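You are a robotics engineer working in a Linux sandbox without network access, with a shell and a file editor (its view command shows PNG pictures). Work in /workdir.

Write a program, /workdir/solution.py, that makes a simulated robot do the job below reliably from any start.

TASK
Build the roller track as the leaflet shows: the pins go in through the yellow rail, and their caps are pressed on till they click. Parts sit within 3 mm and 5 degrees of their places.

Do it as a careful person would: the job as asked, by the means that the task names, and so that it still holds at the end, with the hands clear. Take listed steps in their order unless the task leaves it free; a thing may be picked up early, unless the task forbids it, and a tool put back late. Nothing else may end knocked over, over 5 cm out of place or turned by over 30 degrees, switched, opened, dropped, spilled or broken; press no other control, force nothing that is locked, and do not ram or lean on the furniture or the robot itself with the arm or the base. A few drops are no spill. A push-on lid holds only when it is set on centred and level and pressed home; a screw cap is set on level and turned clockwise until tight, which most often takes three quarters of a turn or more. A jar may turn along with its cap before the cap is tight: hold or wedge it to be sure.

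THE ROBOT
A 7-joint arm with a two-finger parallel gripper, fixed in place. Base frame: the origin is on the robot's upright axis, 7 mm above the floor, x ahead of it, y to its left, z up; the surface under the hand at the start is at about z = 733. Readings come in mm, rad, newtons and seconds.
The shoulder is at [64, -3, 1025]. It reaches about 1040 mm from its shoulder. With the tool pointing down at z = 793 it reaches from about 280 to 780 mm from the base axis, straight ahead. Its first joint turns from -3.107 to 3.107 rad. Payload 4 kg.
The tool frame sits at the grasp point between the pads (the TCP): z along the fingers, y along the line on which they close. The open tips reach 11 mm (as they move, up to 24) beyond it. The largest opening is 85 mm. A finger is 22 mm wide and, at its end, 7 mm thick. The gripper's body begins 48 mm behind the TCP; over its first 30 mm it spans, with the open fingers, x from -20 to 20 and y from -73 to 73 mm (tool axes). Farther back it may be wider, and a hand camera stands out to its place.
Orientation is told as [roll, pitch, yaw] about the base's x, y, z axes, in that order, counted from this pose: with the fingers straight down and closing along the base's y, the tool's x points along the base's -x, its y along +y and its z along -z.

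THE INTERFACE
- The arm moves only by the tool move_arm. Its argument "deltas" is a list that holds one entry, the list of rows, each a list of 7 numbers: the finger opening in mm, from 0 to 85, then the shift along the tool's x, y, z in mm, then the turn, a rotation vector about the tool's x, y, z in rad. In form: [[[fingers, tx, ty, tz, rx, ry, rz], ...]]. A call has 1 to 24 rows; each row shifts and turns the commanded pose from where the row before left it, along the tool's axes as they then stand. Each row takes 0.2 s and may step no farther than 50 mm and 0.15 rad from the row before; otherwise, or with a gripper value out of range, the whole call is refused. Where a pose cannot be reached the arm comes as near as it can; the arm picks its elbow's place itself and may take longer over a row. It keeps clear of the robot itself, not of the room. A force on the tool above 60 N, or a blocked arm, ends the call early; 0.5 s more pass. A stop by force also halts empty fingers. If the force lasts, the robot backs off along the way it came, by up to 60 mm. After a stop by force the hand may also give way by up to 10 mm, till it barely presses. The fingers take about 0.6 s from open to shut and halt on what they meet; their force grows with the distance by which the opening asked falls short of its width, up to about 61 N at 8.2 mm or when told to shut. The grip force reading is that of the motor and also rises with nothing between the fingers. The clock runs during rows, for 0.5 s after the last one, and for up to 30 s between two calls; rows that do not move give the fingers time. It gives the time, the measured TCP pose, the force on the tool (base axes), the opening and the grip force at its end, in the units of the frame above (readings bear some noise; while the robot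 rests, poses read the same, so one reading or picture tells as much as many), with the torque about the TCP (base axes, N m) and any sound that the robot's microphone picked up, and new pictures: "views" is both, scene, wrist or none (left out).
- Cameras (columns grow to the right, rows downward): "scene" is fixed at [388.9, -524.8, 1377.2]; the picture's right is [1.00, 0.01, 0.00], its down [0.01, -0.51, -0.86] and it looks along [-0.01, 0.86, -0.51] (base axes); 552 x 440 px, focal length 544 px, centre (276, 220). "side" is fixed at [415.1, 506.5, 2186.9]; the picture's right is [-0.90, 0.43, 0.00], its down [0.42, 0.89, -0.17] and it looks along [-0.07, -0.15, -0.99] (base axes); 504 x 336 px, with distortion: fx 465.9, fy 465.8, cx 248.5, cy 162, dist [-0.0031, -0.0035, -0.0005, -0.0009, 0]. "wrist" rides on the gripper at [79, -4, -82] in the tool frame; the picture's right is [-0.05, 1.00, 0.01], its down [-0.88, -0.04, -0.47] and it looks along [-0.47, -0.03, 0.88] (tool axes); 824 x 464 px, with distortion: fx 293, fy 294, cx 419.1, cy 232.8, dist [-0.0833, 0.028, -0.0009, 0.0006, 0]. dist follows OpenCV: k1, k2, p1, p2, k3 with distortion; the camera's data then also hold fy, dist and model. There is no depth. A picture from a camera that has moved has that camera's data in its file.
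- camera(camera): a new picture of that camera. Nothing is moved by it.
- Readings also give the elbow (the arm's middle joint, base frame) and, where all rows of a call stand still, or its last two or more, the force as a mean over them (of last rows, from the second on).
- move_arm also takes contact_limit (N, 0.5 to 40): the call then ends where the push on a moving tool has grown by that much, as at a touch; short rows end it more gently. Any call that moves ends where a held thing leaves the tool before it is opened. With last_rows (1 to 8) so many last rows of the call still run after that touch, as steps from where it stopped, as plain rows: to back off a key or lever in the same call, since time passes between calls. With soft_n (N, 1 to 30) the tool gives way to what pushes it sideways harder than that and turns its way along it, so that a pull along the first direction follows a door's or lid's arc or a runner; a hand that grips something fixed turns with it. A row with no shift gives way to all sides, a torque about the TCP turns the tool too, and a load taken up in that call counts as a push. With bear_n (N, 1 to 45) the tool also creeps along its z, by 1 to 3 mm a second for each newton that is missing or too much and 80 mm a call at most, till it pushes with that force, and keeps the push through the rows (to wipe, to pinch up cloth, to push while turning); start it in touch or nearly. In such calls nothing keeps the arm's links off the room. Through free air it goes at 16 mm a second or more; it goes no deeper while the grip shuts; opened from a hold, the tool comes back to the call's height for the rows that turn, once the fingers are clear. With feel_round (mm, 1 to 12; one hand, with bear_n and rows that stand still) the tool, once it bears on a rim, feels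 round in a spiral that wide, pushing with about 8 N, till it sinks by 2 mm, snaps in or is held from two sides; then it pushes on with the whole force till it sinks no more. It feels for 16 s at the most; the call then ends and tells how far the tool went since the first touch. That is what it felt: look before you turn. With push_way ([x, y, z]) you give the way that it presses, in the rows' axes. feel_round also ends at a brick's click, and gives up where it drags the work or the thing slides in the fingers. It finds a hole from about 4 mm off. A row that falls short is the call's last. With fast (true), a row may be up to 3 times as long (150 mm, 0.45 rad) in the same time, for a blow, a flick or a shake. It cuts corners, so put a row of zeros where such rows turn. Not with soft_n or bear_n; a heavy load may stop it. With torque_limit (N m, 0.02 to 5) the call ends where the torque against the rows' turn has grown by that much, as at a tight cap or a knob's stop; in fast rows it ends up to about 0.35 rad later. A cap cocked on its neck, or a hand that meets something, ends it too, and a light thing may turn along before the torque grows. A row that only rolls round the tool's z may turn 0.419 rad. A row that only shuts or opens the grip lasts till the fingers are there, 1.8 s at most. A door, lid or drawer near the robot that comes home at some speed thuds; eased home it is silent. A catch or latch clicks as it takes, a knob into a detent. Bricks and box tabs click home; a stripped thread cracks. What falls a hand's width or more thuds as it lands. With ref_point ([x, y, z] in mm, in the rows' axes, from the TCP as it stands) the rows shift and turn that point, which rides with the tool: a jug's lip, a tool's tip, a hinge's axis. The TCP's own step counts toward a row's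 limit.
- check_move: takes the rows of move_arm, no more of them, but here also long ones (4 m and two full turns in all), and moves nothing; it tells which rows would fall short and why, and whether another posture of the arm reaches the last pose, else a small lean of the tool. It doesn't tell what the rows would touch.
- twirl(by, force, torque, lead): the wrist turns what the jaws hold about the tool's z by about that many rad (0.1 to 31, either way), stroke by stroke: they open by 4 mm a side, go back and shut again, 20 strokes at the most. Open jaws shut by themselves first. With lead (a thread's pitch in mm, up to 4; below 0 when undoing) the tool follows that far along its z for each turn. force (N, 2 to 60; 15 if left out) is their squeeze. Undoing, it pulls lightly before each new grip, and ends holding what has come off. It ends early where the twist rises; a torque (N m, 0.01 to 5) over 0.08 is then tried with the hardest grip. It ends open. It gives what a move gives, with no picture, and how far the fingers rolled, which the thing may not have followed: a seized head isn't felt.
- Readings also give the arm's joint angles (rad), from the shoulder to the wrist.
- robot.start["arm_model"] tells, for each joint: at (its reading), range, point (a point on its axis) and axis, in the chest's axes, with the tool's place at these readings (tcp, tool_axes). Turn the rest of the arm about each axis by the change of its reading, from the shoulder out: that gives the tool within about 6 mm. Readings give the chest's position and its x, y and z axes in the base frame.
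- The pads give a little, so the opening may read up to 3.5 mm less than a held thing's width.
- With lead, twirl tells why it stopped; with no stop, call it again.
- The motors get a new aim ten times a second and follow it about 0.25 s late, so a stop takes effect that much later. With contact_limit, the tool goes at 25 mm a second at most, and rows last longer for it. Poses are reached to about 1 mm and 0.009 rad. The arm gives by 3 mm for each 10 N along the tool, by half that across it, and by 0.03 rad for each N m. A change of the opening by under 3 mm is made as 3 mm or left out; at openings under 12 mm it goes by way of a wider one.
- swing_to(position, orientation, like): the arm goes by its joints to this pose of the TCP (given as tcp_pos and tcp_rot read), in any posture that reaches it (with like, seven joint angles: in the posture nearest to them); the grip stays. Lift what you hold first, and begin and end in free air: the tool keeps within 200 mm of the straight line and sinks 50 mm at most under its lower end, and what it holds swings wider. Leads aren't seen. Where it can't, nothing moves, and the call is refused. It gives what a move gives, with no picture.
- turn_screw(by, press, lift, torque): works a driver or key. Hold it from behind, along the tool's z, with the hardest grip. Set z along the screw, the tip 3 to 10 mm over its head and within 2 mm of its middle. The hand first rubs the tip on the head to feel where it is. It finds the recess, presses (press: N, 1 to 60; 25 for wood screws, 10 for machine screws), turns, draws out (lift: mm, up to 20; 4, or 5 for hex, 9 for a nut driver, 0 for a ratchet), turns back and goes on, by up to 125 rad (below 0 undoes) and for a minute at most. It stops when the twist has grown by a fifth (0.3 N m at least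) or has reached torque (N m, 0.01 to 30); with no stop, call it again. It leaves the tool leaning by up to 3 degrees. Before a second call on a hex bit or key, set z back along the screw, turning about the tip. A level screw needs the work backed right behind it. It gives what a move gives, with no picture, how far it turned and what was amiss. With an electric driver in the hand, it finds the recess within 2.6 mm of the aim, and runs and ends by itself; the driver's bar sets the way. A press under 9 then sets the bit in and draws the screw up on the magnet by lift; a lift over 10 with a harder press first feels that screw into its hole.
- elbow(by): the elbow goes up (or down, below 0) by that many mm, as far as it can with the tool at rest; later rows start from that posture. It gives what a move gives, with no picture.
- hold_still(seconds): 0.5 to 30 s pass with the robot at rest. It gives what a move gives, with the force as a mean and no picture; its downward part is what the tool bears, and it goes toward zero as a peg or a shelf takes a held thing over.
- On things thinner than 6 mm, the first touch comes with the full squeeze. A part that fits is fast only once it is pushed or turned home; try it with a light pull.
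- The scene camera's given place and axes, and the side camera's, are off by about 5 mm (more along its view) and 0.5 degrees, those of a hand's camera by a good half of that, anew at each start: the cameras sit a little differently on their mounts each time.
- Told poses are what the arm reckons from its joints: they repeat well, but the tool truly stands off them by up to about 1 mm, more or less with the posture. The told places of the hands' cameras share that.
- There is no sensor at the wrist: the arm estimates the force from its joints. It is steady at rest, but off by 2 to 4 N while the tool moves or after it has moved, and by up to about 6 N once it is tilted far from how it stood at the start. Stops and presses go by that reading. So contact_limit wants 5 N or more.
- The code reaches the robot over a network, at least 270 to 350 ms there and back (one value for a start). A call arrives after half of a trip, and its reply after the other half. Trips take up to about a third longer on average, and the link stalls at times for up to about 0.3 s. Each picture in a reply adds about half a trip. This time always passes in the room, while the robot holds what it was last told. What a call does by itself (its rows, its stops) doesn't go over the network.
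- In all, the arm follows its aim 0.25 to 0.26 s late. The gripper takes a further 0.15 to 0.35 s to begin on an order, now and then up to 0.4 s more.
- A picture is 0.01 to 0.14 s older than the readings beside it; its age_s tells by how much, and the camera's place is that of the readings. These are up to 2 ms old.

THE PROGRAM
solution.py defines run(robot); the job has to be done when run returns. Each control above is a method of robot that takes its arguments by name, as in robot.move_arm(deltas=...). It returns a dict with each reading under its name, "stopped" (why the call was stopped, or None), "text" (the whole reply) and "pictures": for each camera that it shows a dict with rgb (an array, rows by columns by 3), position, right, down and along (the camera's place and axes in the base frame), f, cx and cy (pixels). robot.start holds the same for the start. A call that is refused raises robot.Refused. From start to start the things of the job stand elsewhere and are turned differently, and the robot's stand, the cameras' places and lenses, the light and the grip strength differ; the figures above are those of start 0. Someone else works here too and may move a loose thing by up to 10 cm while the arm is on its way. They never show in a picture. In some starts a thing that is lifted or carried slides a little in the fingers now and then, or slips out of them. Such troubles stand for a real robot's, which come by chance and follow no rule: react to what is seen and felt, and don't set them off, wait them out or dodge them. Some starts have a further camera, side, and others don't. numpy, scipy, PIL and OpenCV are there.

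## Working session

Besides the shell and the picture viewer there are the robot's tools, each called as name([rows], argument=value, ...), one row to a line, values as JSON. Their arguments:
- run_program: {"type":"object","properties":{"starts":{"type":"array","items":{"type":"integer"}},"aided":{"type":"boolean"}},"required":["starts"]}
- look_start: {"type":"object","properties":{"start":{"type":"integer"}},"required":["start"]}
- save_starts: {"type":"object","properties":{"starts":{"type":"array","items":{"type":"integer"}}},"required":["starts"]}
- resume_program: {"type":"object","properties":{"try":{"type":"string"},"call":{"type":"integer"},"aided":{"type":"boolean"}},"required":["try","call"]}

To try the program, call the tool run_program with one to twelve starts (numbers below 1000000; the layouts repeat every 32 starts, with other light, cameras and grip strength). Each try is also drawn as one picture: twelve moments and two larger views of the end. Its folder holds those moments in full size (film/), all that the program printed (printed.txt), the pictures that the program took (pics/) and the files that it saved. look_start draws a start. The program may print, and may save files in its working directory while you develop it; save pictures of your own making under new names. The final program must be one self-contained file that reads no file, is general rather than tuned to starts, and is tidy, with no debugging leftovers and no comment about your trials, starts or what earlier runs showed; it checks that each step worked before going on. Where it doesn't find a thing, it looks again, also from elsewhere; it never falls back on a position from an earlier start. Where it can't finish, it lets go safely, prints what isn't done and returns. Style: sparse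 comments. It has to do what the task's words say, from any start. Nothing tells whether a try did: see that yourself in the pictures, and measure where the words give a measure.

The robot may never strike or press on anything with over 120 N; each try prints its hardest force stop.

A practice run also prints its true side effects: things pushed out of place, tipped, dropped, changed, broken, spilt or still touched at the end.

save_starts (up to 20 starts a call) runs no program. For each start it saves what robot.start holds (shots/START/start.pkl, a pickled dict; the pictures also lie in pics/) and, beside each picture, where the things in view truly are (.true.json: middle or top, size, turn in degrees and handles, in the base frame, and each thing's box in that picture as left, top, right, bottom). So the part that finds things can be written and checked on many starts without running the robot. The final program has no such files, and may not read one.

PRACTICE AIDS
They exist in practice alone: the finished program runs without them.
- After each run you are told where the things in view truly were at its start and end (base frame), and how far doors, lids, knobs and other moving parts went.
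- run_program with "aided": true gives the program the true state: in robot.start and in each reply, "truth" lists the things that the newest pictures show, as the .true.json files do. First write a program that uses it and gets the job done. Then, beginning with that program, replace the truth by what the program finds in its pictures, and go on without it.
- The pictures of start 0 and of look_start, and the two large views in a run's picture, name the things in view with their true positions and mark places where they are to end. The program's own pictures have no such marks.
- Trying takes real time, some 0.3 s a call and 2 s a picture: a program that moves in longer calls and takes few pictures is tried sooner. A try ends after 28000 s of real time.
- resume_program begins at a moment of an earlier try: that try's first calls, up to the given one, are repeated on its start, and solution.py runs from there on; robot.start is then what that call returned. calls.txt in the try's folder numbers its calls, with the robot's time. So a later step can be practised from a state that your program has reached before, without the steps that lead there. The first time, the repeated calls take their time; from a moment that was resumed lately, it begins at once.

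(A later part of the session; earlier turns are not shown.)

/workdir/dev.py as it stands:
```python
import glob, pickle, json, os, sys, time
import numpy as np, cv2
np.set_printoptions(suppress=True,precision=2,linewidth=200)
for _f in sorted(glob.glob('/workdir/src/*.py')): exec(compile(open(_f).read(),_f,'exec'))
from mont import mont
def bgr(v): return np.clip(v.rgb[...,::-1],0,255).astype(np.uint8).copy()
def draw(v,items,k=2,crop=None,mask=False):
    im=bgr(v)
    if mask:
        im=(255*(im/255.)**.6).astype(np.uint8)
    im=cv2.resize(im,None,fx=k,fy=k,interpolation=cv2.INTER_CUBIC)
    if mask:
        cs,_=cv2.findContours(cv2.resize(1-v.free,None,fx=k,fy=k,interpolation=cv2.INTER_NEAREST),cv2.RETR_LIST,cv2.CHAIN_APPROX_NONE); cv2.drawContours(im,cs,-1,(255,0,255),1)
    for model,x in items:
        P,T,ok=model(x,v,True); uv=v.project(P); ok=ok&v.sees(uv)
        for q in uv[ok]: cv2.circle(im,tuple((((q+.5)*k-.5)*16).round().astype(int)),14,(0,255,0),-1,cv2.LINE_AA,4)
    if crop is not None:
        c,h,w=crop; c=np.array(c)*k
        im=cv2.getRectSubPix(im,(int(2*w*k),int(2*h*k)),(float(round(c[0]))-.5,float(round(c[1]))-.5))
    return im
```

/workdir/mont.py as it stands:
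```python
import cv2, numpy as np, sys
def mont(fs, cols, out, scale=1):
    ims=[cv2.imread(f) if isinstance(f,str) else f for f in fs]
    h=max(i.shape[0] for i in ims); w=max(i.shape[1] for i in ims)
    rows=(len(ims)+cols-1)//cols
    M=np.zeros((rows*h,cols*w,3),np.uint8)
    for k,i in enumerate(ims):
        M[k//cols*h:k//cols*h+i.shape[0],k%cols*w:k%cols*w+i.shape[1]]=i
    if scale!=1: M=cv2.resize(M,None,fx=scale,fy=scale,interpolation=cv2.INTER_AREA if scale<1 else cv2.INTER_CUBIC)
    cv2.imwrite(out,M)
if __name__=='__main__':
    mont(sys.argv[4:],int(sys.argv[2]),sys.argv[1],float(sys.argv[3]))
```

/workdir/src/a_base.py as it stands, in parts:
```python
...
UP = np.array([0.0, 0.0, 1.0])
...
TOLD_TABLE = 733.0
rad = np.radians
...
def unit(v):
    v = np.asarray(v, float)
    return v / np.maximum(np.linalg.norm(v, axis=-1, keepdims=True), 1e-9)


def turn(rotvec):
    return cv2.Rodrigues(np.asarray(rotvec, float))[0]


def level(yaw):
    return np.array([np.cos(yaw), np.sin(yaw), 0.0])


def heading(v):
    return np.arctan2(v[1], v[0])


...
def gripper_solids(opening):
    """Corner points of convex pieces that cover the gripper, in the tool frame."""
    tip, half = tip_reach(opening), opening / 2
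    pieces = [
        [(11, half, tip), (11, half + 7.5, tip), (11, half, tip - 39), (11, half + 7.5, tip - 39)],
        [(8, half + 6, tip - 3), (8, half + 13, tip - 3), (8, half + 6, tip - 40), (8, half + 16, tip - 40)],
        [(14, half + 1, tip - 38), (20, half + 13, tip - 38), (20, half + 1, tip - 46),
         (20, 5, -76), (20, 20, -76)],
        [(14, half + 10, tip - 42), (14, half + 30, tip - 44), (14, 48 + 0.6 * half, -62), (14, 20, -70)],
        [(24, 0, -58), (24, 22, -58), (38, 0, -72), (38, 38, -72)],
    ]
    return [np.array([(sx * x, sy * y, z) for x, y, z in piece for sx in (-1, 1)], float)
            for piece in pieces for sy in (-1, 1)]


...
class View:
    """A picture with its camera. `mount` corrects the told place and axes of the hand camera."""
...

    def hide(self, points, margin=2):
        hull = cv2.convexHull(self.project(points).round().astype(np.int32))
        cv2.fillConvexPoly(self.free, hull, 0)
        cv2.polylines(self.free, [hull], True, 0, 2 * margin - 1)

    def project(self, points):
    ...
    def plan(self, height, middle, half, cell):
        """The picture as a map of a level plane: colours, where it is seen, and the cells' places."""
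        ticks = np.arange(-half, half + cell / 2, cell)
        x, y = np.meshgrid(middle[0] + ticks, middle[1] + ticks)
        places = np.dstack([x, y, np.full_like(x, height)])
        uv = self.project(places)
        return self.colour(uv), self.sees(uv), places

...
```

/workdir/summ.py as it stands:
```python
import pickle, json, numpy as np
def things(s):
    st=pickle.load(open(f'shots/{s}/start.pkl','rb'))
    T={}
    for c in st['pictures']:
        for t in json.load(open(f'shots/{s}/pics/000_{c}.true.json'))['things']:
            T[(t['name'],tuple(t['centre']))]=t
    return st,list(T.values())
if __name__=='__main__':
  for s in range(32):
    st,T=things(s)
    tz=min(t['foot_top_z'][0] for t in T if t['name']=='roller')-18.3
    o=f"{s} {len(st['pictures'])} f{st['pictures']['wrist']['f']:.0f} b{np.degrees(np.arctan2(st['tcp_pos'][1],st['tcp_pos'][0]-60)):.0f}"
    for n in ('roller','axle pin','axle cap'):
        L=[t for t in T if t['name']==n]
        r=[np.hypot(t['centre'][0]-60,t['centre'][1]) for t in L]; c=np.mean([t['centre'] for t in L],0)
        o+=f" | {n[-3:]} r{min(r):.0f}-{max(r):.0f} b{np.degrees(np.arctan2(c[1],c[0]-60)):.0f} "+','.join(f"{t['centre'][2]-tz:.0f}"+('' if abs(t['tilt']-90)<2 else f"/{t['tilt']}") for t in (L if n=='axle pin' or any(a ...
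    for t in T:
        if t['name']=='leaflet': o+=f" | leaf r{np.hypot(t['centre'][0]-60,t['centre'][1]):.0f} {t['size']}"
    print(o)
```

View /workdir/v/a.png

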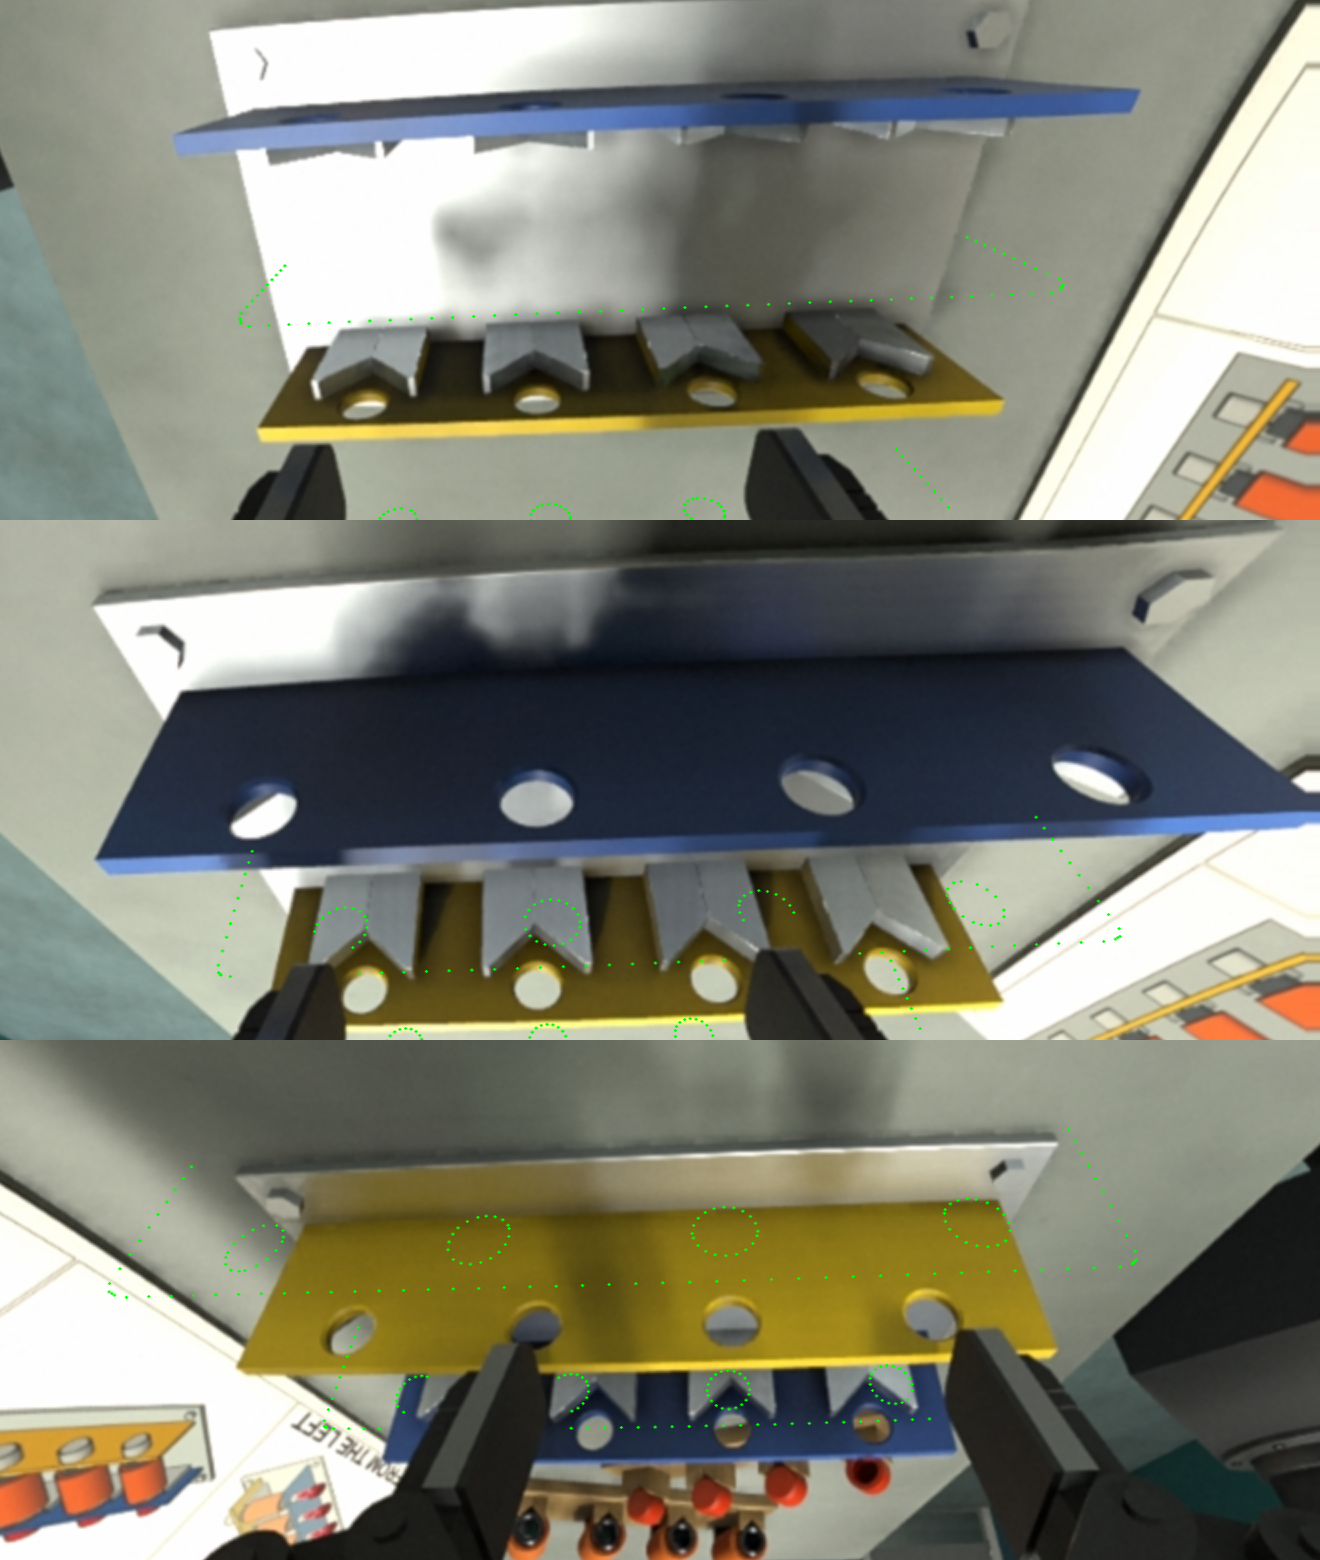

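```bash
cd /workdir && sed -i 's/W\*92.4/W*49.3/' t4.py && sed -i "s|    mont(\[draw.*|    mont([draw(V[2],[(gframe,x)],2,((500,230),100,330)),draw(V[6],[(gframe,x)],2,((400,270),75,330))],1,'v/a.png')|" t4.py && python3 t4.py
```

```text
[373.46 314.35 774.92   0.8   52.1  107.    43.1    4.    11.     7.     1.     1.     0.39  -2.82   0.74  -0.01  -0.     0.  ] 0.5356724 1472
[373.41 314.43 776.2    0.8   52.48 107.59  43.     4.65  11.34   7.02   0.88   0.95  -0.17  -0.18  -0.86   0.     0.    -0.  ] [46.11  0.1   0.08 -0.15] 0.84152156 1456 1.5935027599334717
[-0.02 -0.06  0.01] 0.01 0.92 184
[-0.04  0.   -0.16] -0.01 0.92 179
[ 0.03 -0.07 -0.03] -0.02 0.89 225
[ 0.58  0.53 -0.07] 0.04 0.94 94
[ 0.05  0.34 -0.15] 0.1 0.96 160
[ 0.06 -0.    0.12] 0.06 0.94 197
[ 0.45 -0.31  0.16] 0.1 0.88 200
[ 0.02 -0.61  0.25] 0.4 0.51 212
```

View /workdir/v/a.png

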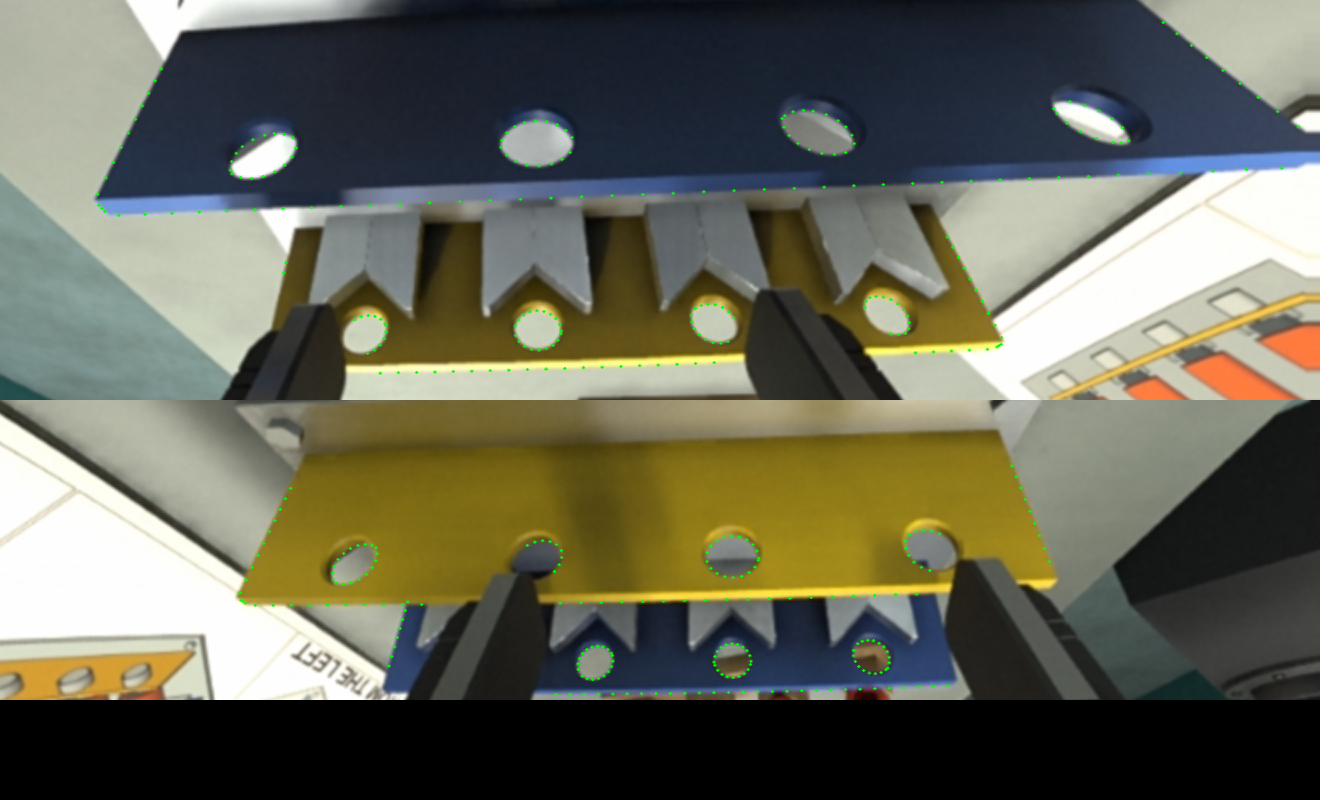

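```bash
cd /workdir
cat > src/b_frame.py <<'EOF'


def tint(rgb, hues, least_saturation):
    """0 to 1: how well colours lie within a range of hues (degrees) and are saturated."""
    hsv = cv2.cvtColor(np.ascontiguousarray(rgb, np.float32), cv2.COLOR_RGB2HSV)
    off = np.abs((hsv[..., 0] - np.mean(hues) + 180) % 360 - 180) - np.ptp(hues) / 2
    saturation = hsv[..., 1] * hsv[..., 2] / (hsv[..., 2] + 6)
    return np.clip(0.5 - off / 6, 0, 1) * np.clip(0.5 + (saturation - least_saturation) / 0.16, 0, 1)


def bars(yaw, cell, pieces):
    """A kernel of rectangles (along, across, length, width, weight), each averaging what it covers."""
    half = int(max(np.hypot(abs(u) + a / 2, abs(v) + b / 2) for u, v, a, b, _ in pieces) / cell) + 1
    x, y = np.meshgrid(*[np.arange(-half, half + 1) * cell] * 2)
    along, across = x * np.cos(yaw) + y * np.sin(yaw), y * np.cos(yaw) - x * np.sin(yaw)
    kernel = np.zeros(x.shape, np.float32)
    for u, v, length, width, weight in pieces:
        cover = (np.clip(0.5 + (length / 2 - np.abs(along - u)) / cell, 0, 1)
                 * np.clip(0.5 + (width / 2 - np.abs(across - v)) / cell, 0, 1))
        kernel += weight * cover / cover.sum()
    return kernel


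def sweep(image, yaw, cell, pieces):
    return cv2.filter2D(image.astype(np.float32), -1, bars(yaw, cell, pieces), borderType=cv2.BORDER_CONSTANT)


# ---------------------------------------------------------------- the frame

class Frame:
    """Middle of the holes, heading and size. `along` follows the rails, `across` runs yellow to blue."""
    PITCH, HALF_LENGTH, HALF_WIDTH, RAIL, TOP, BORE, HEIGHT = 56, 115, 46, 5, 12, 7.5, 46

    def __init__(self, x):
        self.x = np.array(x[:5], float)
        self.middle, self.yaw, self.scale = self.x[:3], x[3], x[4]
        self.along, self.across = level(self.yaw), level(self.yaw + np.pi / 2)
        self.axes = np.array([self.along, self.across, UP])
        self.table = x[2] - self.HEIGHT * self.scale

    def seat(self, index, across=0.0):
        return self.middle + self.scale * ((index - 1.5) * self.PITCH * self.along + across * self.across)

    def local(self, points):
        return (points - self.middle) @ self.axes.T / self.scale

    def world(self, points):
        return self.middle + self.scale * np.asarray(points, float) @ self.axes


def frame_outline():
    """Points on the rails' edges with their two faces' normals, and on the rims of the holes."""
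    x, y, z = np.eye(3)
    lines, rims = [], []
    for side in (-1, 1):
        middle = side * (Frame.HALF_WIDTH - Frame.RAIL / 2)
        for face in (-1, 1):
            v = middle + face * Frame.RAIL / 2
            lines += [((u, v, Frame.TOP), z, face * y) for u in np.linspace(-113, 113, 40)]
            lines += [((end * Frame.HALF_LENGTH, v, h), end * x, face * y)
                      for end in (-1, 1) for h in np.linspace(10, -26, 12)]
        lines += [((end * Frame.HALF_LENGTH, middle + v, Frame.TOP), z, end * x) for end in (-1, 1) for v in (-1, 1)]
        for u in (np.arange(4) - 1.5) * Frame.PITCH:
            for a in np.linspace(0, 2 * np.pi, 16, endpoint=False):
                rims += [((u + r * np.cos(a), middle + v, r * np.sin(a)), (-np.sin(a), 0, np.cos(a)), (u, middle, 0))
                         for v, r in HOLE_RINGS]
    return np.array(lines).transpose(1, 0, 2), np.array(rims).transpose(1, 0, 2)


HOLE_RINGS = [(-2.5, Frame.BORE + 1), (-1.5, Frame.BORE), (1.5, Frame.BORE), (2.5, Frame.BORE + 1)]
FRAME_LINES, FRAME_RIMS = frame_outline()


def frame_model(empty=range(4)):
    """Edge model of the frame with the holes of its empty seats; x[5:], if given, is the camera's mount."""
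    (corners, face_a, face_b), (rims, round_rims, middles) = FRAME_LINES, FRAME_RIMS
    outline = np.vstack([corners, rims])

    def model(x, view, full):
        frame = Frame(x)
        points = frame.world(outline)
        if len(x) > 5:
            points = view.as_if_mounted(points, x[5:])
        if not full:
            return points
        eye = frame.local(view.eye)
        shown = (((eye - corners) * face_a).sum(1) > 0) != (((eye - corners) * face_b).sum(1) > 0)
        rays = unit(rims - eye)
        clear = (np.abs(rays[:, 1]) > 0.42) & np.isin(np.round(middles[:, 0] / Frame.PITCH + 1.5), list(empty))
        for v, r in HOLE_RINGS:
            through = rims - middles + rays * ((middles - rims)[:, 1:2] + v) / (rays[:, 1:2] + 1e-9)
            clear &= np.hypot(through[:, 0], through[:, 2]) < r + 0.01
        return points, np.vstack([np.cross(face_a, face_b), round_rims]) @ frame.axes, np.r_[shown, clear]

    return model


def spot_frames(view, table):
    """Guesses (score, parameters) for a yellow and a blue wall side by side."""
    cell, scale = 3.0, 0.96
    walls = np.ones(2)
    for height in (51, 41):
        rgb, seen, places = view.plan(table + height, (0, 0), 900, cell)
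        colours = np.dstack([tint(rgb, (38, 68), 0.55), tint(rgb, (203, 250), 0.35)]) * seen[..., None]
        walls = np.minimum(walls, cv2.dilate(colours, np.ones((3, 3))))
    best, best_yaw = np.zeros(seen.shape), np.zeros(seen.shape)
    for yaw in rad(np.arange(0, 360, 4)):
        scores = [sweep(walls[..., k], yaw, cell, [(0, v, 225, 5, 1), (135, v, 25, 8, -0.3), (-135, v, 25, 8, -0.3),
                                                   (0, -v, 225, 5, -0.5), (0, 3 * v, 225, 5, -0.5)])
                  for k, v in enumerate((-42, 42))]
        score = np.sqrt(np.maximum(scores[0], 0) * np.maximum(scores[1], 0))
        best_yaw[score > best] = yaw
        best = np.maximum(best, score)
    smooth = cv2.GaussianBlur(best, (0, 0), 1.5)
    peaks = np.argwhere((smooth == ndimage.maximum_filter(smooth, 41)) & (best > 0.4))
    return [(best[i, j], np.r_[places[i, j, :2], table + Frame.HEIGHT * scale, best_yaw[i, j], scale]) for i, j in peaks]
EOF
python3 - <<'EOF'
s=open('/workdir/src/a_base.py').read()
s=s.replace('''    def hide(self, points''','''    def as_if_mounted(self, points, mount):
        """Points that look from here as the given ones would with another mount."""
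        seen = ((points - self.told[0]) @ self.told[1] - mount[:3]) @ turn(mount[3:])
        return seen @ self.axes.T + self.eye

    def hide(self, points''')
s=s.replace("[(24, 0, -58), (24, 22, -58), (38, 0, -72), (38, 38, -72)]","[(24, 0, -54), (24, 24, -54), (38, 0, -68), (38, 38, -68)]")
s=s.replace("(14, half + 30, tip - 44), (14, 48 + 0.6 * half, -62)","(14, half + 32, tip - 42), (14, 54 + 0.5 * half, -60)")
open('/workdir/src/a_base.py','w').write(s)
EOF
cat > t5.py <<'EOF'
from dev import *
from summ import things
out={}
for s in range(32):
    st,T=things(s); t=time.time(); o=f'{s}'
    for c in st['pictures']:
        g=sorted(spot_frames(View(st,c),TOLD_TABLE+5),key=lambda a:-a[0])
        out[s,c]=g
        o+=f' | {c} '+' '.join(f'{a:.2f}({x[0]:.0f},{x[1]:.0f},{np.degrees(x[3]):.0f})' for a,x in g[:2])
    print(o,round(time.time()-t,1),flush=True)
pickle.dump(out,open('spot.pkl','wb'))
EOF
python3 t5.py
```

```text
0 | scene 0.97(366,297,48) | wrist 0.90(369,312,44) | side  10.1
1 | scene 0.85(615,213,44) | wrist 0.69(612,216,40) | side  9.8
2 | scene 0.95(582,-222,316) | wrist 0.99(570,-222,316) | side  9.7
3 | scene 0.92(618,186,40) | wrist 0.50(618,216,28) | side  9.4
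4 | scene 0.94(501,288,44) | wrist 0.81(498,294,48) | side  10.1
5 | scene 0.90(549,228,44) | wrist 0.67(531,249,40) | side  10.3
6 | scene 0.91(528,144,36) | wrist 0.91(528,153,40) | side  10.1
7 | scene 0.99(555,354,52) | wrist 1.00(552,345,48) | side  10.3
8 | scene 0.95(579,300,48) | wrist  | side 0.83(564,297,48) 9.8
9 | scene 0.96(621,231,40) | wrist  | side 0.95(615,231,40) 9.7
10 | scene 0.87(438,240,40) | wrist 0.74(444,240,40) | side  10.2
11 | scene 0.89(468,309,48) | wrist 0.91(465,321,48) | side  10.4
12 | scene 0.95(453,285,40) | wrist 0.99(447,291,40) | side 0.98(441,291,40) 10.2
13 | scene 0.94(492,399,44) | wrist 0.99(495,396,44) | side  10.3
14 | scene 0.84(579,312,40) | wrist 0.97(555,312,44) | side  9.6
15 | scene 0.88(444,339,48) | wrist 0.48(450,342,44) | side 0.79(456,333,48) 10.0
16 | scene  | wrist  | side  10.5
17 | scene 0.65(516,255,44) | wrist  | side  10.4
18 | scene 0.70(462,207,40) | wrist  | side 0.62(462,207,40) 10.1
19 | scene 0.94(561,144,40) | wrist 0.95(549,153,40) | side 0.59(540,147,40) 10.1
20 | scene 0.94(414,258,40) | wrist 0.98(420,249,40) | side 0.92(417,252,40) 10.3
21 | scene 0.83(522,306,40) | wrist 0.62(534,309,36) | side  10.3
22 | scene 0.52(438,390,48) | wrist 0.47(453,399,44) | side  10.2
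23 | scene 0.87(489,438,44) | wrist 0.88(495,426,48) | side  10.1
24 | scene 0.54(471,297,40) | wrist 0.81(462,294,40) | side  10.4
25 | scene 0.91(498,312,48) | wrist 0.95(501,318,48) | side  10.4
26 | scene 0.99(570,219,44) | wrist 1.00(558,219,44) | side  10.2
27 | scene 0.96(516,369,48) | wrist 0.93(516,363,44) | side 0.58(519,354,44) 9.9
28 | scene 0.92(495,444,52) | wrist 0.80(498,438,52) | side  10.2
29 | scene 0.81(618,312,44) | wrist 0.59(615,324,44) | side  9.5
30 | scene 0.65(477,441,52) | wrist 0.81(453,447,52) | side  9.9
31 | scene 0.92(537,327,48) | wrist 0.99(546,318,48) | side 0.92(555,315,48) 9.9
```

```bash
cd /workdir && python3 mont.py v/a.png 2 0.8 shots/16/pics/000_wrist.png shots/16/pics/000_scene.png shots/22/pics/000_wrist.png shots/22/pics/000_scene.png  shots/2/pics/000_wrist.png shots/2/pics/000_scene.png; python3 summ.py
```

```text
0 3 f293 b55 | ler r544-651 b80 34 | pin r553-682 b16 27,27,27,27 | cap r370-513 b68 33 | leaf r722 [388.0, 178.0, 245.0]
1 3 f261 b30 | ler r624-735 b5 34 | pin r461-600 b57 27,27,27,27 | cap r456-591 b40 33,33,33,33/93
2 3 f306 b0 | ler r574-738 b-56 34 | pin r641-759 b6 27,27,27,27 | cap r638-767 b-16 35
3 3 f315 b65 | ler r424-579 b58 35 | pin r574-710 b-2 28,28,28,28 | cap r478-616 b32 34
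4 3 f253 b21 | ler r443-609 b66 34 | pin r589-736 b17 27,27,27,27 | cap r444-576 b51 34
5 3 f268 b59 | ler r661-723 b1 35 | pin r471-623 b63 28,28,28,28 | cap r437-586 b51 35
6 3 f320 b24 | ler r374-516 b62 34 | pin r578-698 b-12 27,27,27,27 | cap r366-510 b41 31 | leaf r765 [448.0, 206.0, 283.0]
7 3 f345 b49 | ler r608-759 b67 34 | pin r569-698 b13 27,27,27,27 | cap r491-631 b50 34
8 3 f315 b85 | ler r506-691 b63 35 | pin r703-757 b8 28,28,28,28 | cap r479-626 b47 32
9 3 f282 b59 | ler r672-833 b9 35 | pin r560-700 b51 28,28,28,28 | cap r535-691 b37 32
10 3 f276 b31 | ler r488-634 b1 34 | pin r462-523 b77 28,28,28,28 | cap r454-594 b58 32 | leaf r813 [427.0, 196.0, 270.0]
11 3 f283 b43 | ler r528-697 b72 33 | pin r533-638 b17 27,27,27,27 | cap r545-672 b54 33
12 3 f275 b16 | ler r492-654 b17 34 | pin r488-623 b73 28,28,28,28 | cap r382-518 b52 34,34,34,34/94
13 3 f296 b72 | ler r546-709 b69 35 | pin r674-783 b16 27,27,27,27 | cap r527-664 b55 34
14 3 f270 b1 | ler r638-763 b20 35 | pin r546-665 b63 28,28,28,28 | cap r555-704 b50 34
15 3 f327 b56 | ler r597-730 b16 35 | pin r577-674 b74 20/92,28,28,28 | cap r420-519 b62 33
16 3 f279 b-6 | ler r685-784 b15 34 | pin r550-684 b70 27,27,27,27 | cap r406-539 b58 35
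17 3 f270 b69 | ler r575-707 b14 35 | pin r397-544 b62 28,28,28,28 | cap r455-592 b45 34
18 3 f328 b71 | ler r352-527 b67 35 | pin r634-649 b3 21/92,28,28,28 | cap r486-631 b51 33
19 3 f309 b-13 | ler r651-754 b8 34 | pin r467-569 b58 27,27,27,27 | cap r509-647 b40 34
20 3 f307 b-5 | ler r468-607 b2 34 | pin r512-656 b69 28,28,28,28 | cap r305-440 b55 32
21 3 f266 b78 | ler r639-798 b11 34 | pin r566-709 b63 27,27,27,27 | cap r513-631 b48 35/92,35,35,35
22 3 f271 b97 | ler r662-835 b73 34 | pin r583-708 b19 27,27,27,27 | cap r485-626 b62 32
23 3 f264 b30 | ler r536-704 b25 35 | pin r679-787 b75 28,28,28,28 | cap r602-743 b62 34
24 3 f292 b41 | ler r456-620 b13 34 | pin r457-596 b75 27,20/92,20/92,27 | cap r423-571 b58 34 | leaf r787 [419.0, 192.0, 265.0]
25 3 f308 b40 | ler r556-720 b18 35 | pin r538-694 b66 21/92,28,28,28 | cap r521-675 b52 34
26 3 f257 b6 | ler r550-722 b52 35 | pin r581-729 b-3 28,28/92,28,28 | cap r357-497 b39 34 | leaf r810 [395.0, 181.0, 250.0]
27 3 f267 b69 | ler r563-734 b70 34 | pin r582-699 b18 28,28,28,28 | cap r551-684 b57 33
28 3 f349 b9 | ler r553-730 b75 34 | pin r676-816 b25 27,27,27,27 | cap r517-661 b61 34
29 3 f273 b60 | ler r519-683 b63 35 | pin r630-781 b11 28,28,28,28 | cap r606-729 b44 32
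30 3 f255 b46 | ler r546-721 b78 34 | pin r645-797 b25 28/86,27,27,27 | cap r560-695 b66 32,32,33/93,32
31 3 f275 b-4 | ler r615-705 b10 34 | pin r521-670 b63 27,27,27,27 | cap r415-562 b47 34
```

View /workdir/v/a.png

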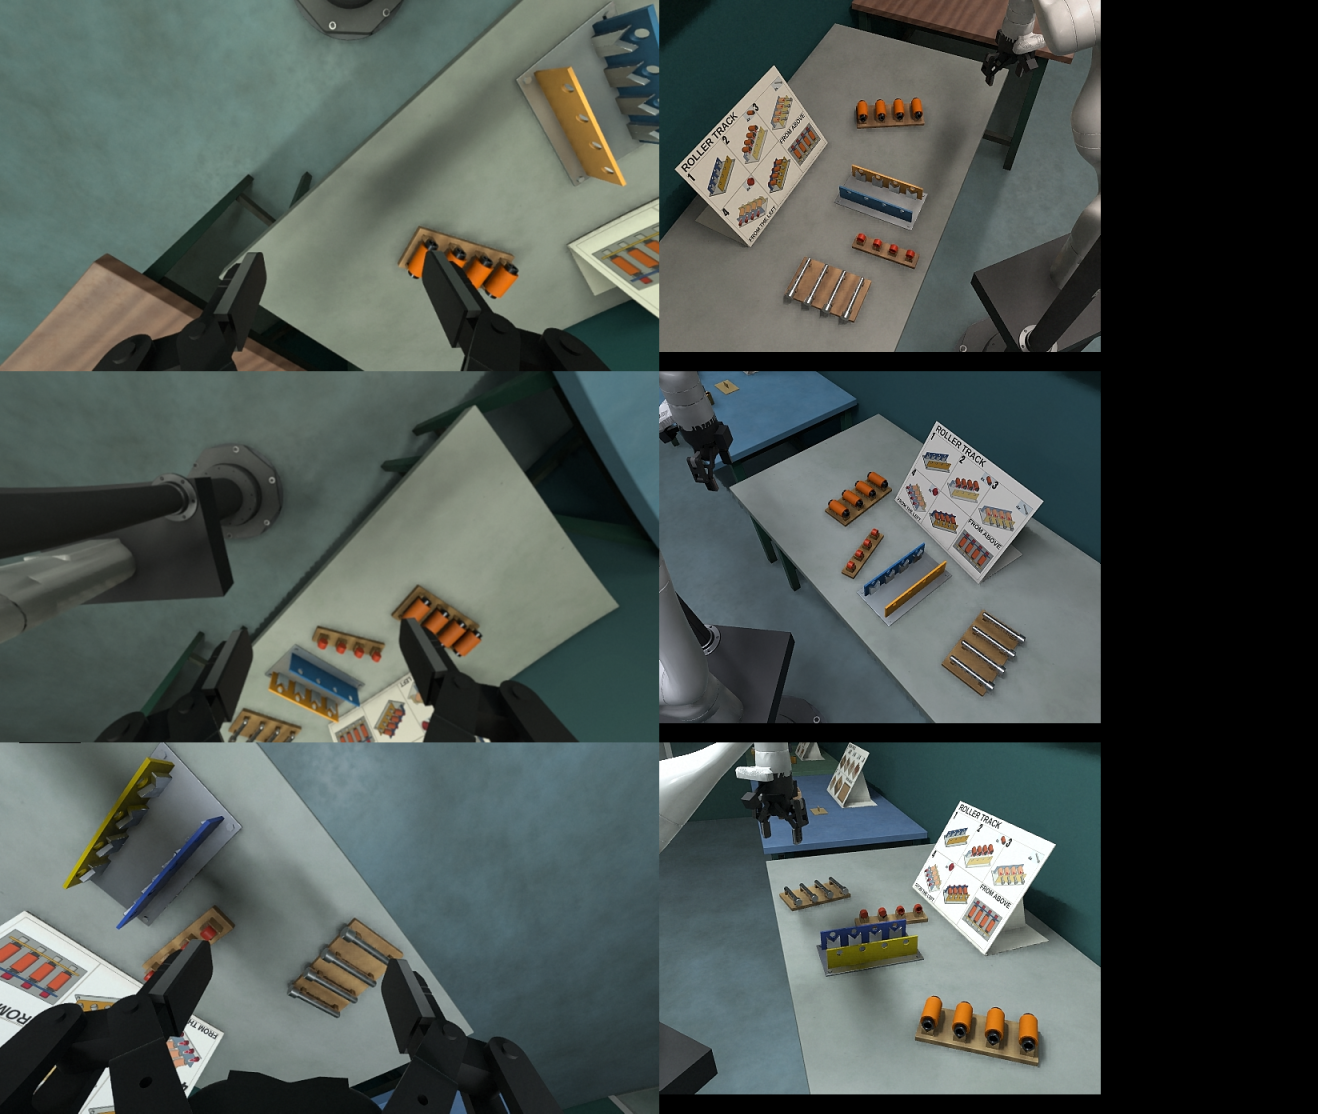

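```bash
cd /workdir && sed -i 's/tint(rgb, (38, 68), 0.55), tint(rgb, (203, 250), 0.35)/tint(rgb, (27, 72), 0.52), tint(rgb, (196, 255), 0.35)/; s/cell, scale = 3.0, 0.96/cell, scale = 4.0, 0.96/; s/np.arange(0, 360, 4)/np.arange(0, 360, 5)/' src/b_frame.py && python3 t5.py | cut -c1-170; python3 - <<'EOF'
import os; os.chdir('/workdir')
import sys; sys.path.insert(0,'.')
from dev import *
from summ import things
G=pickle.load(open('spot.pkl','rb'))
for s in range(32):
    st,T=things(s)
    F=Frame(max(G[s,'scene']+G[s,'wrist']+G[s,'side'],key=lambda a:a[0])[1])
    o=f'{s} rel{np.degrees(F.yaw-heading(F.middle-[60,0,0]))%360:.0f} '
    for n in ('roller','axle pin','axle cap','leaflet'):
        L=np.array([(t['centre']-F.middle)@F.axes.T for t in T if t['name']==n])
        if len(L): L=L[np.argsort(L[:,0])]; o+=f'| {n[-3:]} {L[0,:2].round()} {L[-1,:2].round()}'
    for t in T:
        if t['name']=='leaflet': o+=f" {t['yaw']-np.degrees(F.yaw):.0f} {t['size']}"
    print(o)
EOF
```

```text
0 | scene 0.97(364,292,50) | wrist 0.94(372,316,45) | side  5.0
1 | scene 0.96(616,212,45) | wrist 0.80(612,216,40) | side  4.8
2 | scene 0.97(580,-224,315) | wrist 0.98(568,-220,315) | side  4.8
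3 | scene 0.98(616,184,40) | wrist 0.55(620,216,30) | side  4.9
4 | scene 0.91(500,288,45) | wrist 0.87(500,296,45) | side  4.9
5 | scene 0.94(548,228,45) | wrist 0.72(532,248,40) | side  4.7
6 | scene 0.96(528,144,40) | wrist 0.96(532,156,40) | side  4.9
7 | scene 1.00(556,356,55) | wrist 0.99(552,348,50) | side  4.9
8 | scene 0.98(580,300,50) | wrist  | side 0.96(564,296,45) 5.0
9 | scene 0.99(620,232,40) | wrist 0.59(624,236,40) | side 0.98(612,228,40) 4.9
10 | scene 0.99(436,240,40) | wrist 0.94(444,240,40) | side  4.9
11 | scene 0.88(468,312,45) | wrist 0.89(464,320,45) | side  4.9
12 | scene 0.80(444,288,40) | wrist 1.00(448,292,40) | side 1.00(444,292,40) 4.8
13 | scene 0.99(492,396,45) | wrist 1.00(492,396,45) | side  4.9
14 | scene 0.83(576,312,40) | wrist 0.94(560,316,40) | side  4.9
15 | scene 0.99(444,336,45) | wrist 1.00(448,344,45) | side 0.92(460,336,45) 4.8
16 | scene 0.98(464,356,45) | wrist 0.74(476,312,45) | side  4.8
17 | scene 0.99(516,252,45) | wrist 0.58(536,268,25) | side  4.9
18 | scene 0.77(464,208,40) | wrist  | side 0.71(464,208,40) 4.8
19 | scene 0.97(560,144,40) | wrist 0.97(548,152,40) | side 0.71(540,148,40) 4.8
20 | scene 0.99(416,260,40) | wrist 0.99(420,248,40) | side 0.94(416,252,40) 4.7
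21 | scene 0.95(520,304,40) | wrist 0.72(532,308,35) | side  4.8
22 | scene 0.98(436,384,45) | wrist 0.98(448,400,45) | side  4.8
23 | scene 0.96(488,440,45) | wrist 0.90(492,424,50) | side  4.6
24 | scene 1.00(472,288,45) | wrist 0.96(464,296,40) | side  4.9
25 | scene 0.96(500,312,45) | wrist 0.96(500,320,45) | side  4.7
26 | scene 1.00(568,220,45) | wrist 1.00(560,220,45) | side  4.8
27 | scene 0.99(516,368,50) | wrist 0.96(512,360,45) | side 0.73(520,356,45) 4.7
28 | scene 0.98(492,444,50) | wrist 0.82(496,436,50) | side  4.6
29 | scene 0.97(616,308,45) | wrist 0.99(608,324,45) | side  4.7
30 | scene 0.73(476,440,50) | wrist 0.81(452,444,50) | side  4.7
31 | scene 0.93(532,328,45) | wrist 0.95(544,316,50) | side 0.91(556,316,50) 4.9
0 rel6 | ler [ 16. 371.] [177. 305.]| pin [  19. -292.] [ 163. -310.]| cap [-66. 156.] [ 66. 214.]| let [302.  15.] [302.  15.] -94 [388.0, 178.0, 245.0]
1 rel24 | ler [-112. -208.] [  64. -171.]| pin [-98. 363.] [ 50. 336.]| cap [-90. 190.] [ 47. 198.]
2 rel338 | ler [  54. -276.] [ 204. -371.]| pin [-150.  324.] [ -7. 361.]| cap [ 24. 139.] [175. 132.]
3 rel22 | ler [-158.  389.] [ 19. 349.]| pin [-142. -193.] [   4. -235.]| cap [-72. 143.] [ 65. 129.]
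4 rel12 | ler [-114.  296.] [ 63. 301.]| pin [   0. -180.] [ 142. -224.]| cap [-72. 140.] [ 56. 189.]
5 rel20 | ler [ -97. -334.] [  69. -254.]| pin [-65. 349.] [ 88. 368.]| cap [-71. 221.] [ 75. 256.]
6 rel23 | ler [-127.  377.] [ 45. 332.]| pin [-130. -290.] [  14. -330.]| cap [-85. 181.] [ 58. 212.]| let [297.  30.] [297.  30.] -87 [448.0, 206.0, 283.0]
7 rel19 | ler [  7. 374.] [174. 321.]| pin [-174. -200.] [ -31. -234.]| cap [-85. 184.] [ 49. 118.]
8 rel20 | ler [-71. 321.] [110. 359.]| pin [ -92. -316.] [  45. -244.]| cap [-87. 157.] [ 62. 200.]
9 rel17 | ler [ -25. -200.] [ 153. -218.]| pin [-35. 318.] [113. 294.]| cap [-44. 152.] [112. 150.]
10 rel7 | ler [ -94. -284.] [  78. -304.]| pin [-118.  386.] [ 10. 320.]| cap [-11. 201.] [122. 245.]| let [ 350. -126.] [ 350. -126.] -86 [427.0, 196.0, 270.0]
11 rel7 | ler [-50. 316.] [113. 368.]| pin [ -66. -233.] [  74. -195.]| cap [ 31. 107.] [145. 203.]
12 rel3 | ler [ -47. -199.] [ 132. -191.]| pin [-95. 318.] [ 53. 340.]| cap [-110.   99.] [ 21. 138.]
13 rel2 | ler [-105.  285.] [ 78. 275.]| pin [ -27. -352.] [ 122. -309.]| cap [-63.  97.] [ 64. 167.]
14 rel8 | ler [ -12. -199.] [ 149. -124.]| pin [-107.  341.] [ 38. 307.]| cap [-43. 194.] [109. 189.]
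15 rel3 | ler [ -25. -307.] [ 148. -269.]| pin [-52. 371.] [102. 296.]| cap [-136.  207.] [ -7. 124.]
16 rel4 | ler [  15. -371.] [ 175. -293.]| pin [-55. 298.] [ 93. 300.]| cap [-145.  138.] [ -8. 140.]
17 rel16 | ler [ -41. -201.] [ 136. -164.]| pin [-126.  276.] [ 25. 283.]| cap [-46. 161.] [ 91. 122.]
18 rel13 | ler [-140.  279.] [ 39. 313.]| pin [  11. -350.] [ 111. -215.]| cap [ 36. 184.] [175. 227.]
19 rel24 | ler [  35. -194.] [ 195. -133.]| pin [-51. 404.] [ 79. 341.]| cap [ 33. 232.] [171. 182.]
20 rel4 | ler [-103. -296.] [  69. -302.]| pin [ 11. 271.] [133. 351.]| cap [-156.  142.] [ -8. 114.]
21 rel7 | ler [  -5. -273.] [ 169. -288.]| pin [-23. 273.] [ 97. 357.]| cap [-37. 103.] [ 72. 180.]
22 rel359 | ler [ 30. 334.] [213. 360.]| pin [ -33. -297.] [ 120. -269.]| cap [-72. 133.] [ 59. 185.]
23 rel359 | ler [-124. -228.] [  59. -217.]| pin [-52. 373.] [ 96. 331.]| cap [-36. 162.] [ 96. 212.]
24 rel10 | ler [-127. -180.] [  44. -219.]| pin [-110.  335.] [ 33. 363.]| cap [-78. 163.] [ 58. 232.]| let [279. -58.] [279. -58.] -103 [419.0, 192.0, 265.0]
25 rel9 | ler [ -63. -206.] [ 120. -209.]| pin [-51. 315.] [121. 305.]| cap [-21. 158.] [134. 159.]
26 rel22 | ler [ 28. 295.] [205. 263.]| pin [-138. -238.] [ -18. -330.]| cap [-162.  149.] [-18. 175.]| let [246. -75.] [246. -75.] -88 [395.0, 181.0, 250.0]
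27 rel11 | ler [-50. 316.] [122. 345.]| pin [-104. -228.] [  41. -216.]| cap [-28. 180.] [104. 202.]
28 rel4 | ler [-116.  276.] [ 38. 366.]| pin [ -15. -261.] [ 133. -275.]| cap [-115.  165.] [ 36. 142.]
29 rel14 | ler [-135.  353.] [ 45. 332.]| pin [ -94. -193.] [  28. -283.]| cap [-11. 188.] [111. 108.]
30 rel1 | ler [-118.  285.] [ 49. 344.]| pin [ -10. -265.] [ 129. -325.]| cap [-51. 161.] [ 72. 219.]
31 rel17 | ler [-137. -285.] [  31. -227.]| pin [-44. 280.] [ 96. 332.]| cap [-139.  153.] [  8. 126.]
```

```bash
cd /workdir && df -h . | tail -1; python3 - <<'EOF'
import pickle, numpy as np
for s in (0,5):
    st=pickle.load(open(f'shots/{s}/start.pkl','rb'))
    print({k:v for k,v in st.items() if k not in('pictures','text')} if s==0 else (st['arm_model'],st['chest position'],st['chest axes']))
Z=[]
for s in range(32):
    st=pickle.load(open(f'shots/{s}/start.pkl','rb')); p=st['tcp_pos']
    print(s,round(np.hypot(p[0]-60,p[1])),round(p[2]),st['joint angles'][6],st['tcp_rot'][2],end=' | ')
EOF
```

```text
/dev/vda        252G  1.7G   80G   2% /
{'stopped': None, 'time': 0.0, 'tcp_pos': [287.3, 327.8, 1006.5], 'tcp_rot': [0.0, 0.0, 0.0], 'contact_force': [0.0, 0.0, 0.0], 'torque': [0.0, 0.0, 0.0], 'gripper_width': 85.2, 'gripper_force': 0.0, 'joint angles': [0.962, 0.257, 0.003, 1.693, -0.002, 1.194, 2.183], 'elbow': [125.0, 84.2, 1432.0], 'chest position': [-0.1, -0.1, 1024.9], 'chest axes': [[1.0, 0.0004, 0.0], [-0.0004, 1.0, 0.0], [0.0, 0.0, 1.0]], 'arm_model': {'at': [0.96255, 0.25621, 0.00401, 1.6921, -0.00192, 1.19293, 2.18376], 'range': [[-3.05433, 3.05433], [-2.19911, 2.19911], [-3.05433, 3.05433], [0.03491, 2.53073], [-3.05433, 3.05433], [-2.04204, 2.04204], [-3.05433, 3.05433]], 'point': [[60.0, 0.0, -128.4], [64.4, -3.1, 0.0], [100.1, 37.0, 203.5], [125.3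, 84.4, 407.0], [231.5, 246.6, 330.2], [288.0, 327.3, 291.1], [287.8, 327.5, 123.7]], 'axis': [[0.0, 0.0, 1.0], [-0.8206, 0.5714, 0.0], [-0.1448, -0.2079, -0.9674], [-0.8184, 0.5747, -0.001], [-0.5345, -0.7605, 0.3686], [-0.818, 0.5752, 0.0007], [0.0004, -0.0006, 1.0]], 'slides': [False, False, False, False, False, False, False], 'tcp': [287.7, 327.6, -18.4], 'tool_axes': [[-1.0, -0.0001, 0.0004], [-0.0001, 1.0, 0.0006], [-0.0004, 0.0006, -1.0]]}}
({'at': [1.03079, 0.29496, -0.00087, 1.53606, 0.0, 1.31004, 2.10923], 'range': [[-3.05433, 3.05433], [-2.19911, 2.19911], [-3.05433, 3.05433], [0.03491, 2.53073], [-3.05433, 3.05433], [-2.04204, 2.04204], [-3.05433, 3.05433]], 'point': [[60.0, 0.0, -128.4], [64.6, -2.8, 0.0], [101.5, 46.4, 201.3], [127.5, 102.1, 402.6], [225.4, 278.2, 349.0], [277.8, 366.2, 321.7], [277.6, 366.4, 154.3]], 'axis': [[0.0, 0.0, 1.0], [-0.8577, 0.5141, 0.0], [-0.1494, -0.2493, -0.9568], [-0.8582, 0.5134, 0.0003], [-0.496, -0.8293, 0.2573], [-0.8582, 0.5134, 0.0003], [0.0, -0.0005, 1.0]], 'slides': [False, False, False, False, False, False, False], 'tcp': [277.6, 366.4, 12.2], 'tool_axes': [[-1.0, 0.0006, 0.0], [0.0006, 1.0, 0.0005], [0.0, 0.0005, -1.0]]}, [0.1, 0.0, 1025.0], [[1.0, -0.0001, 0.0], [0.0001, 1.0, 0.0], [0.0, 0.0, 1.0]])
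0 399 1006 2.183 0.0 | 1 407 1099 2.475 0.0 | 2 495 1010 2.522 0.002 | 3 426 1096 2.004 0.0 | 4 404 1076 2.41 0.0 | 5 426 1037 2.11 0.0 | 6 444 1059 2.45 0.002 | 7 388 1093 2.281 -0.001 | 8 453 1014 1.653 0.0 | 9 425 1035 2.124 0.003 | 10 491 1051 2.454 0.0 | 11 415 1048 2.361 0.002 | 12 403 1104 2.815 0.0 | 13 433 1087 1.894 -0.001 | 14 400 1058 2.346 0.0 | 15 423 1045 2.164 -0.002 | 16 484 1001 -2.714 -0.002 | 17 435 1029 1.92 0.0 | 18 437 1018 1.894 -0.004 | 19 452 995 -2.606 0.0 | 20 400 1077 2.452 -0.004 | 21 419 1092 1.782 0.0 | 22 449 1071 1.415 0.0 | 23 407 1007 2.428 0.0 | 24 497 1062 2.407 -0.002 | 25 412 1034 2.386 -0.002 | 26 484 1008 2.634 -0.002 | 27 434 1054 1.932 -0.002 | 28 400 1041 2.588 0.0 | 29 343 1103 2.089 -0.002 | 30 380 1088 2.334 0.002 | 31 400 1096 2.457 -0.002 | 
```

```bash
cd /workdir && python3 - <<'EOF'
from dev import *
ims=[]
for s in (0,2,4,6,7,9,13,16):
    st=pickle.load(open(f'shots/{s}/start.pkl','rb'))
    v=View(st,'scene'); w=View(st)
    c=v.project(v.tcp+[0,0,80]); k=4
    im=cv2.resize((255*(bgr(v)/255.)**.5).astype(np.uint8),None,fx=k,fy=k,interpolation=cv2.INTER_CUBIC)
    for y in (-50,0,50):
        q=v.project(w.eye+w.axes[:,0]*y); cv2.circle(im,tuple(((q+.5)*k).astype(int)),2,(0,255,0),-1)
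    ims.append(cv2.getRectSubPix(im,(400,400),tuple(map(float,c*k))))
mont(ims,4,'v/a.png')
EOF
```

```text
(no output)
```

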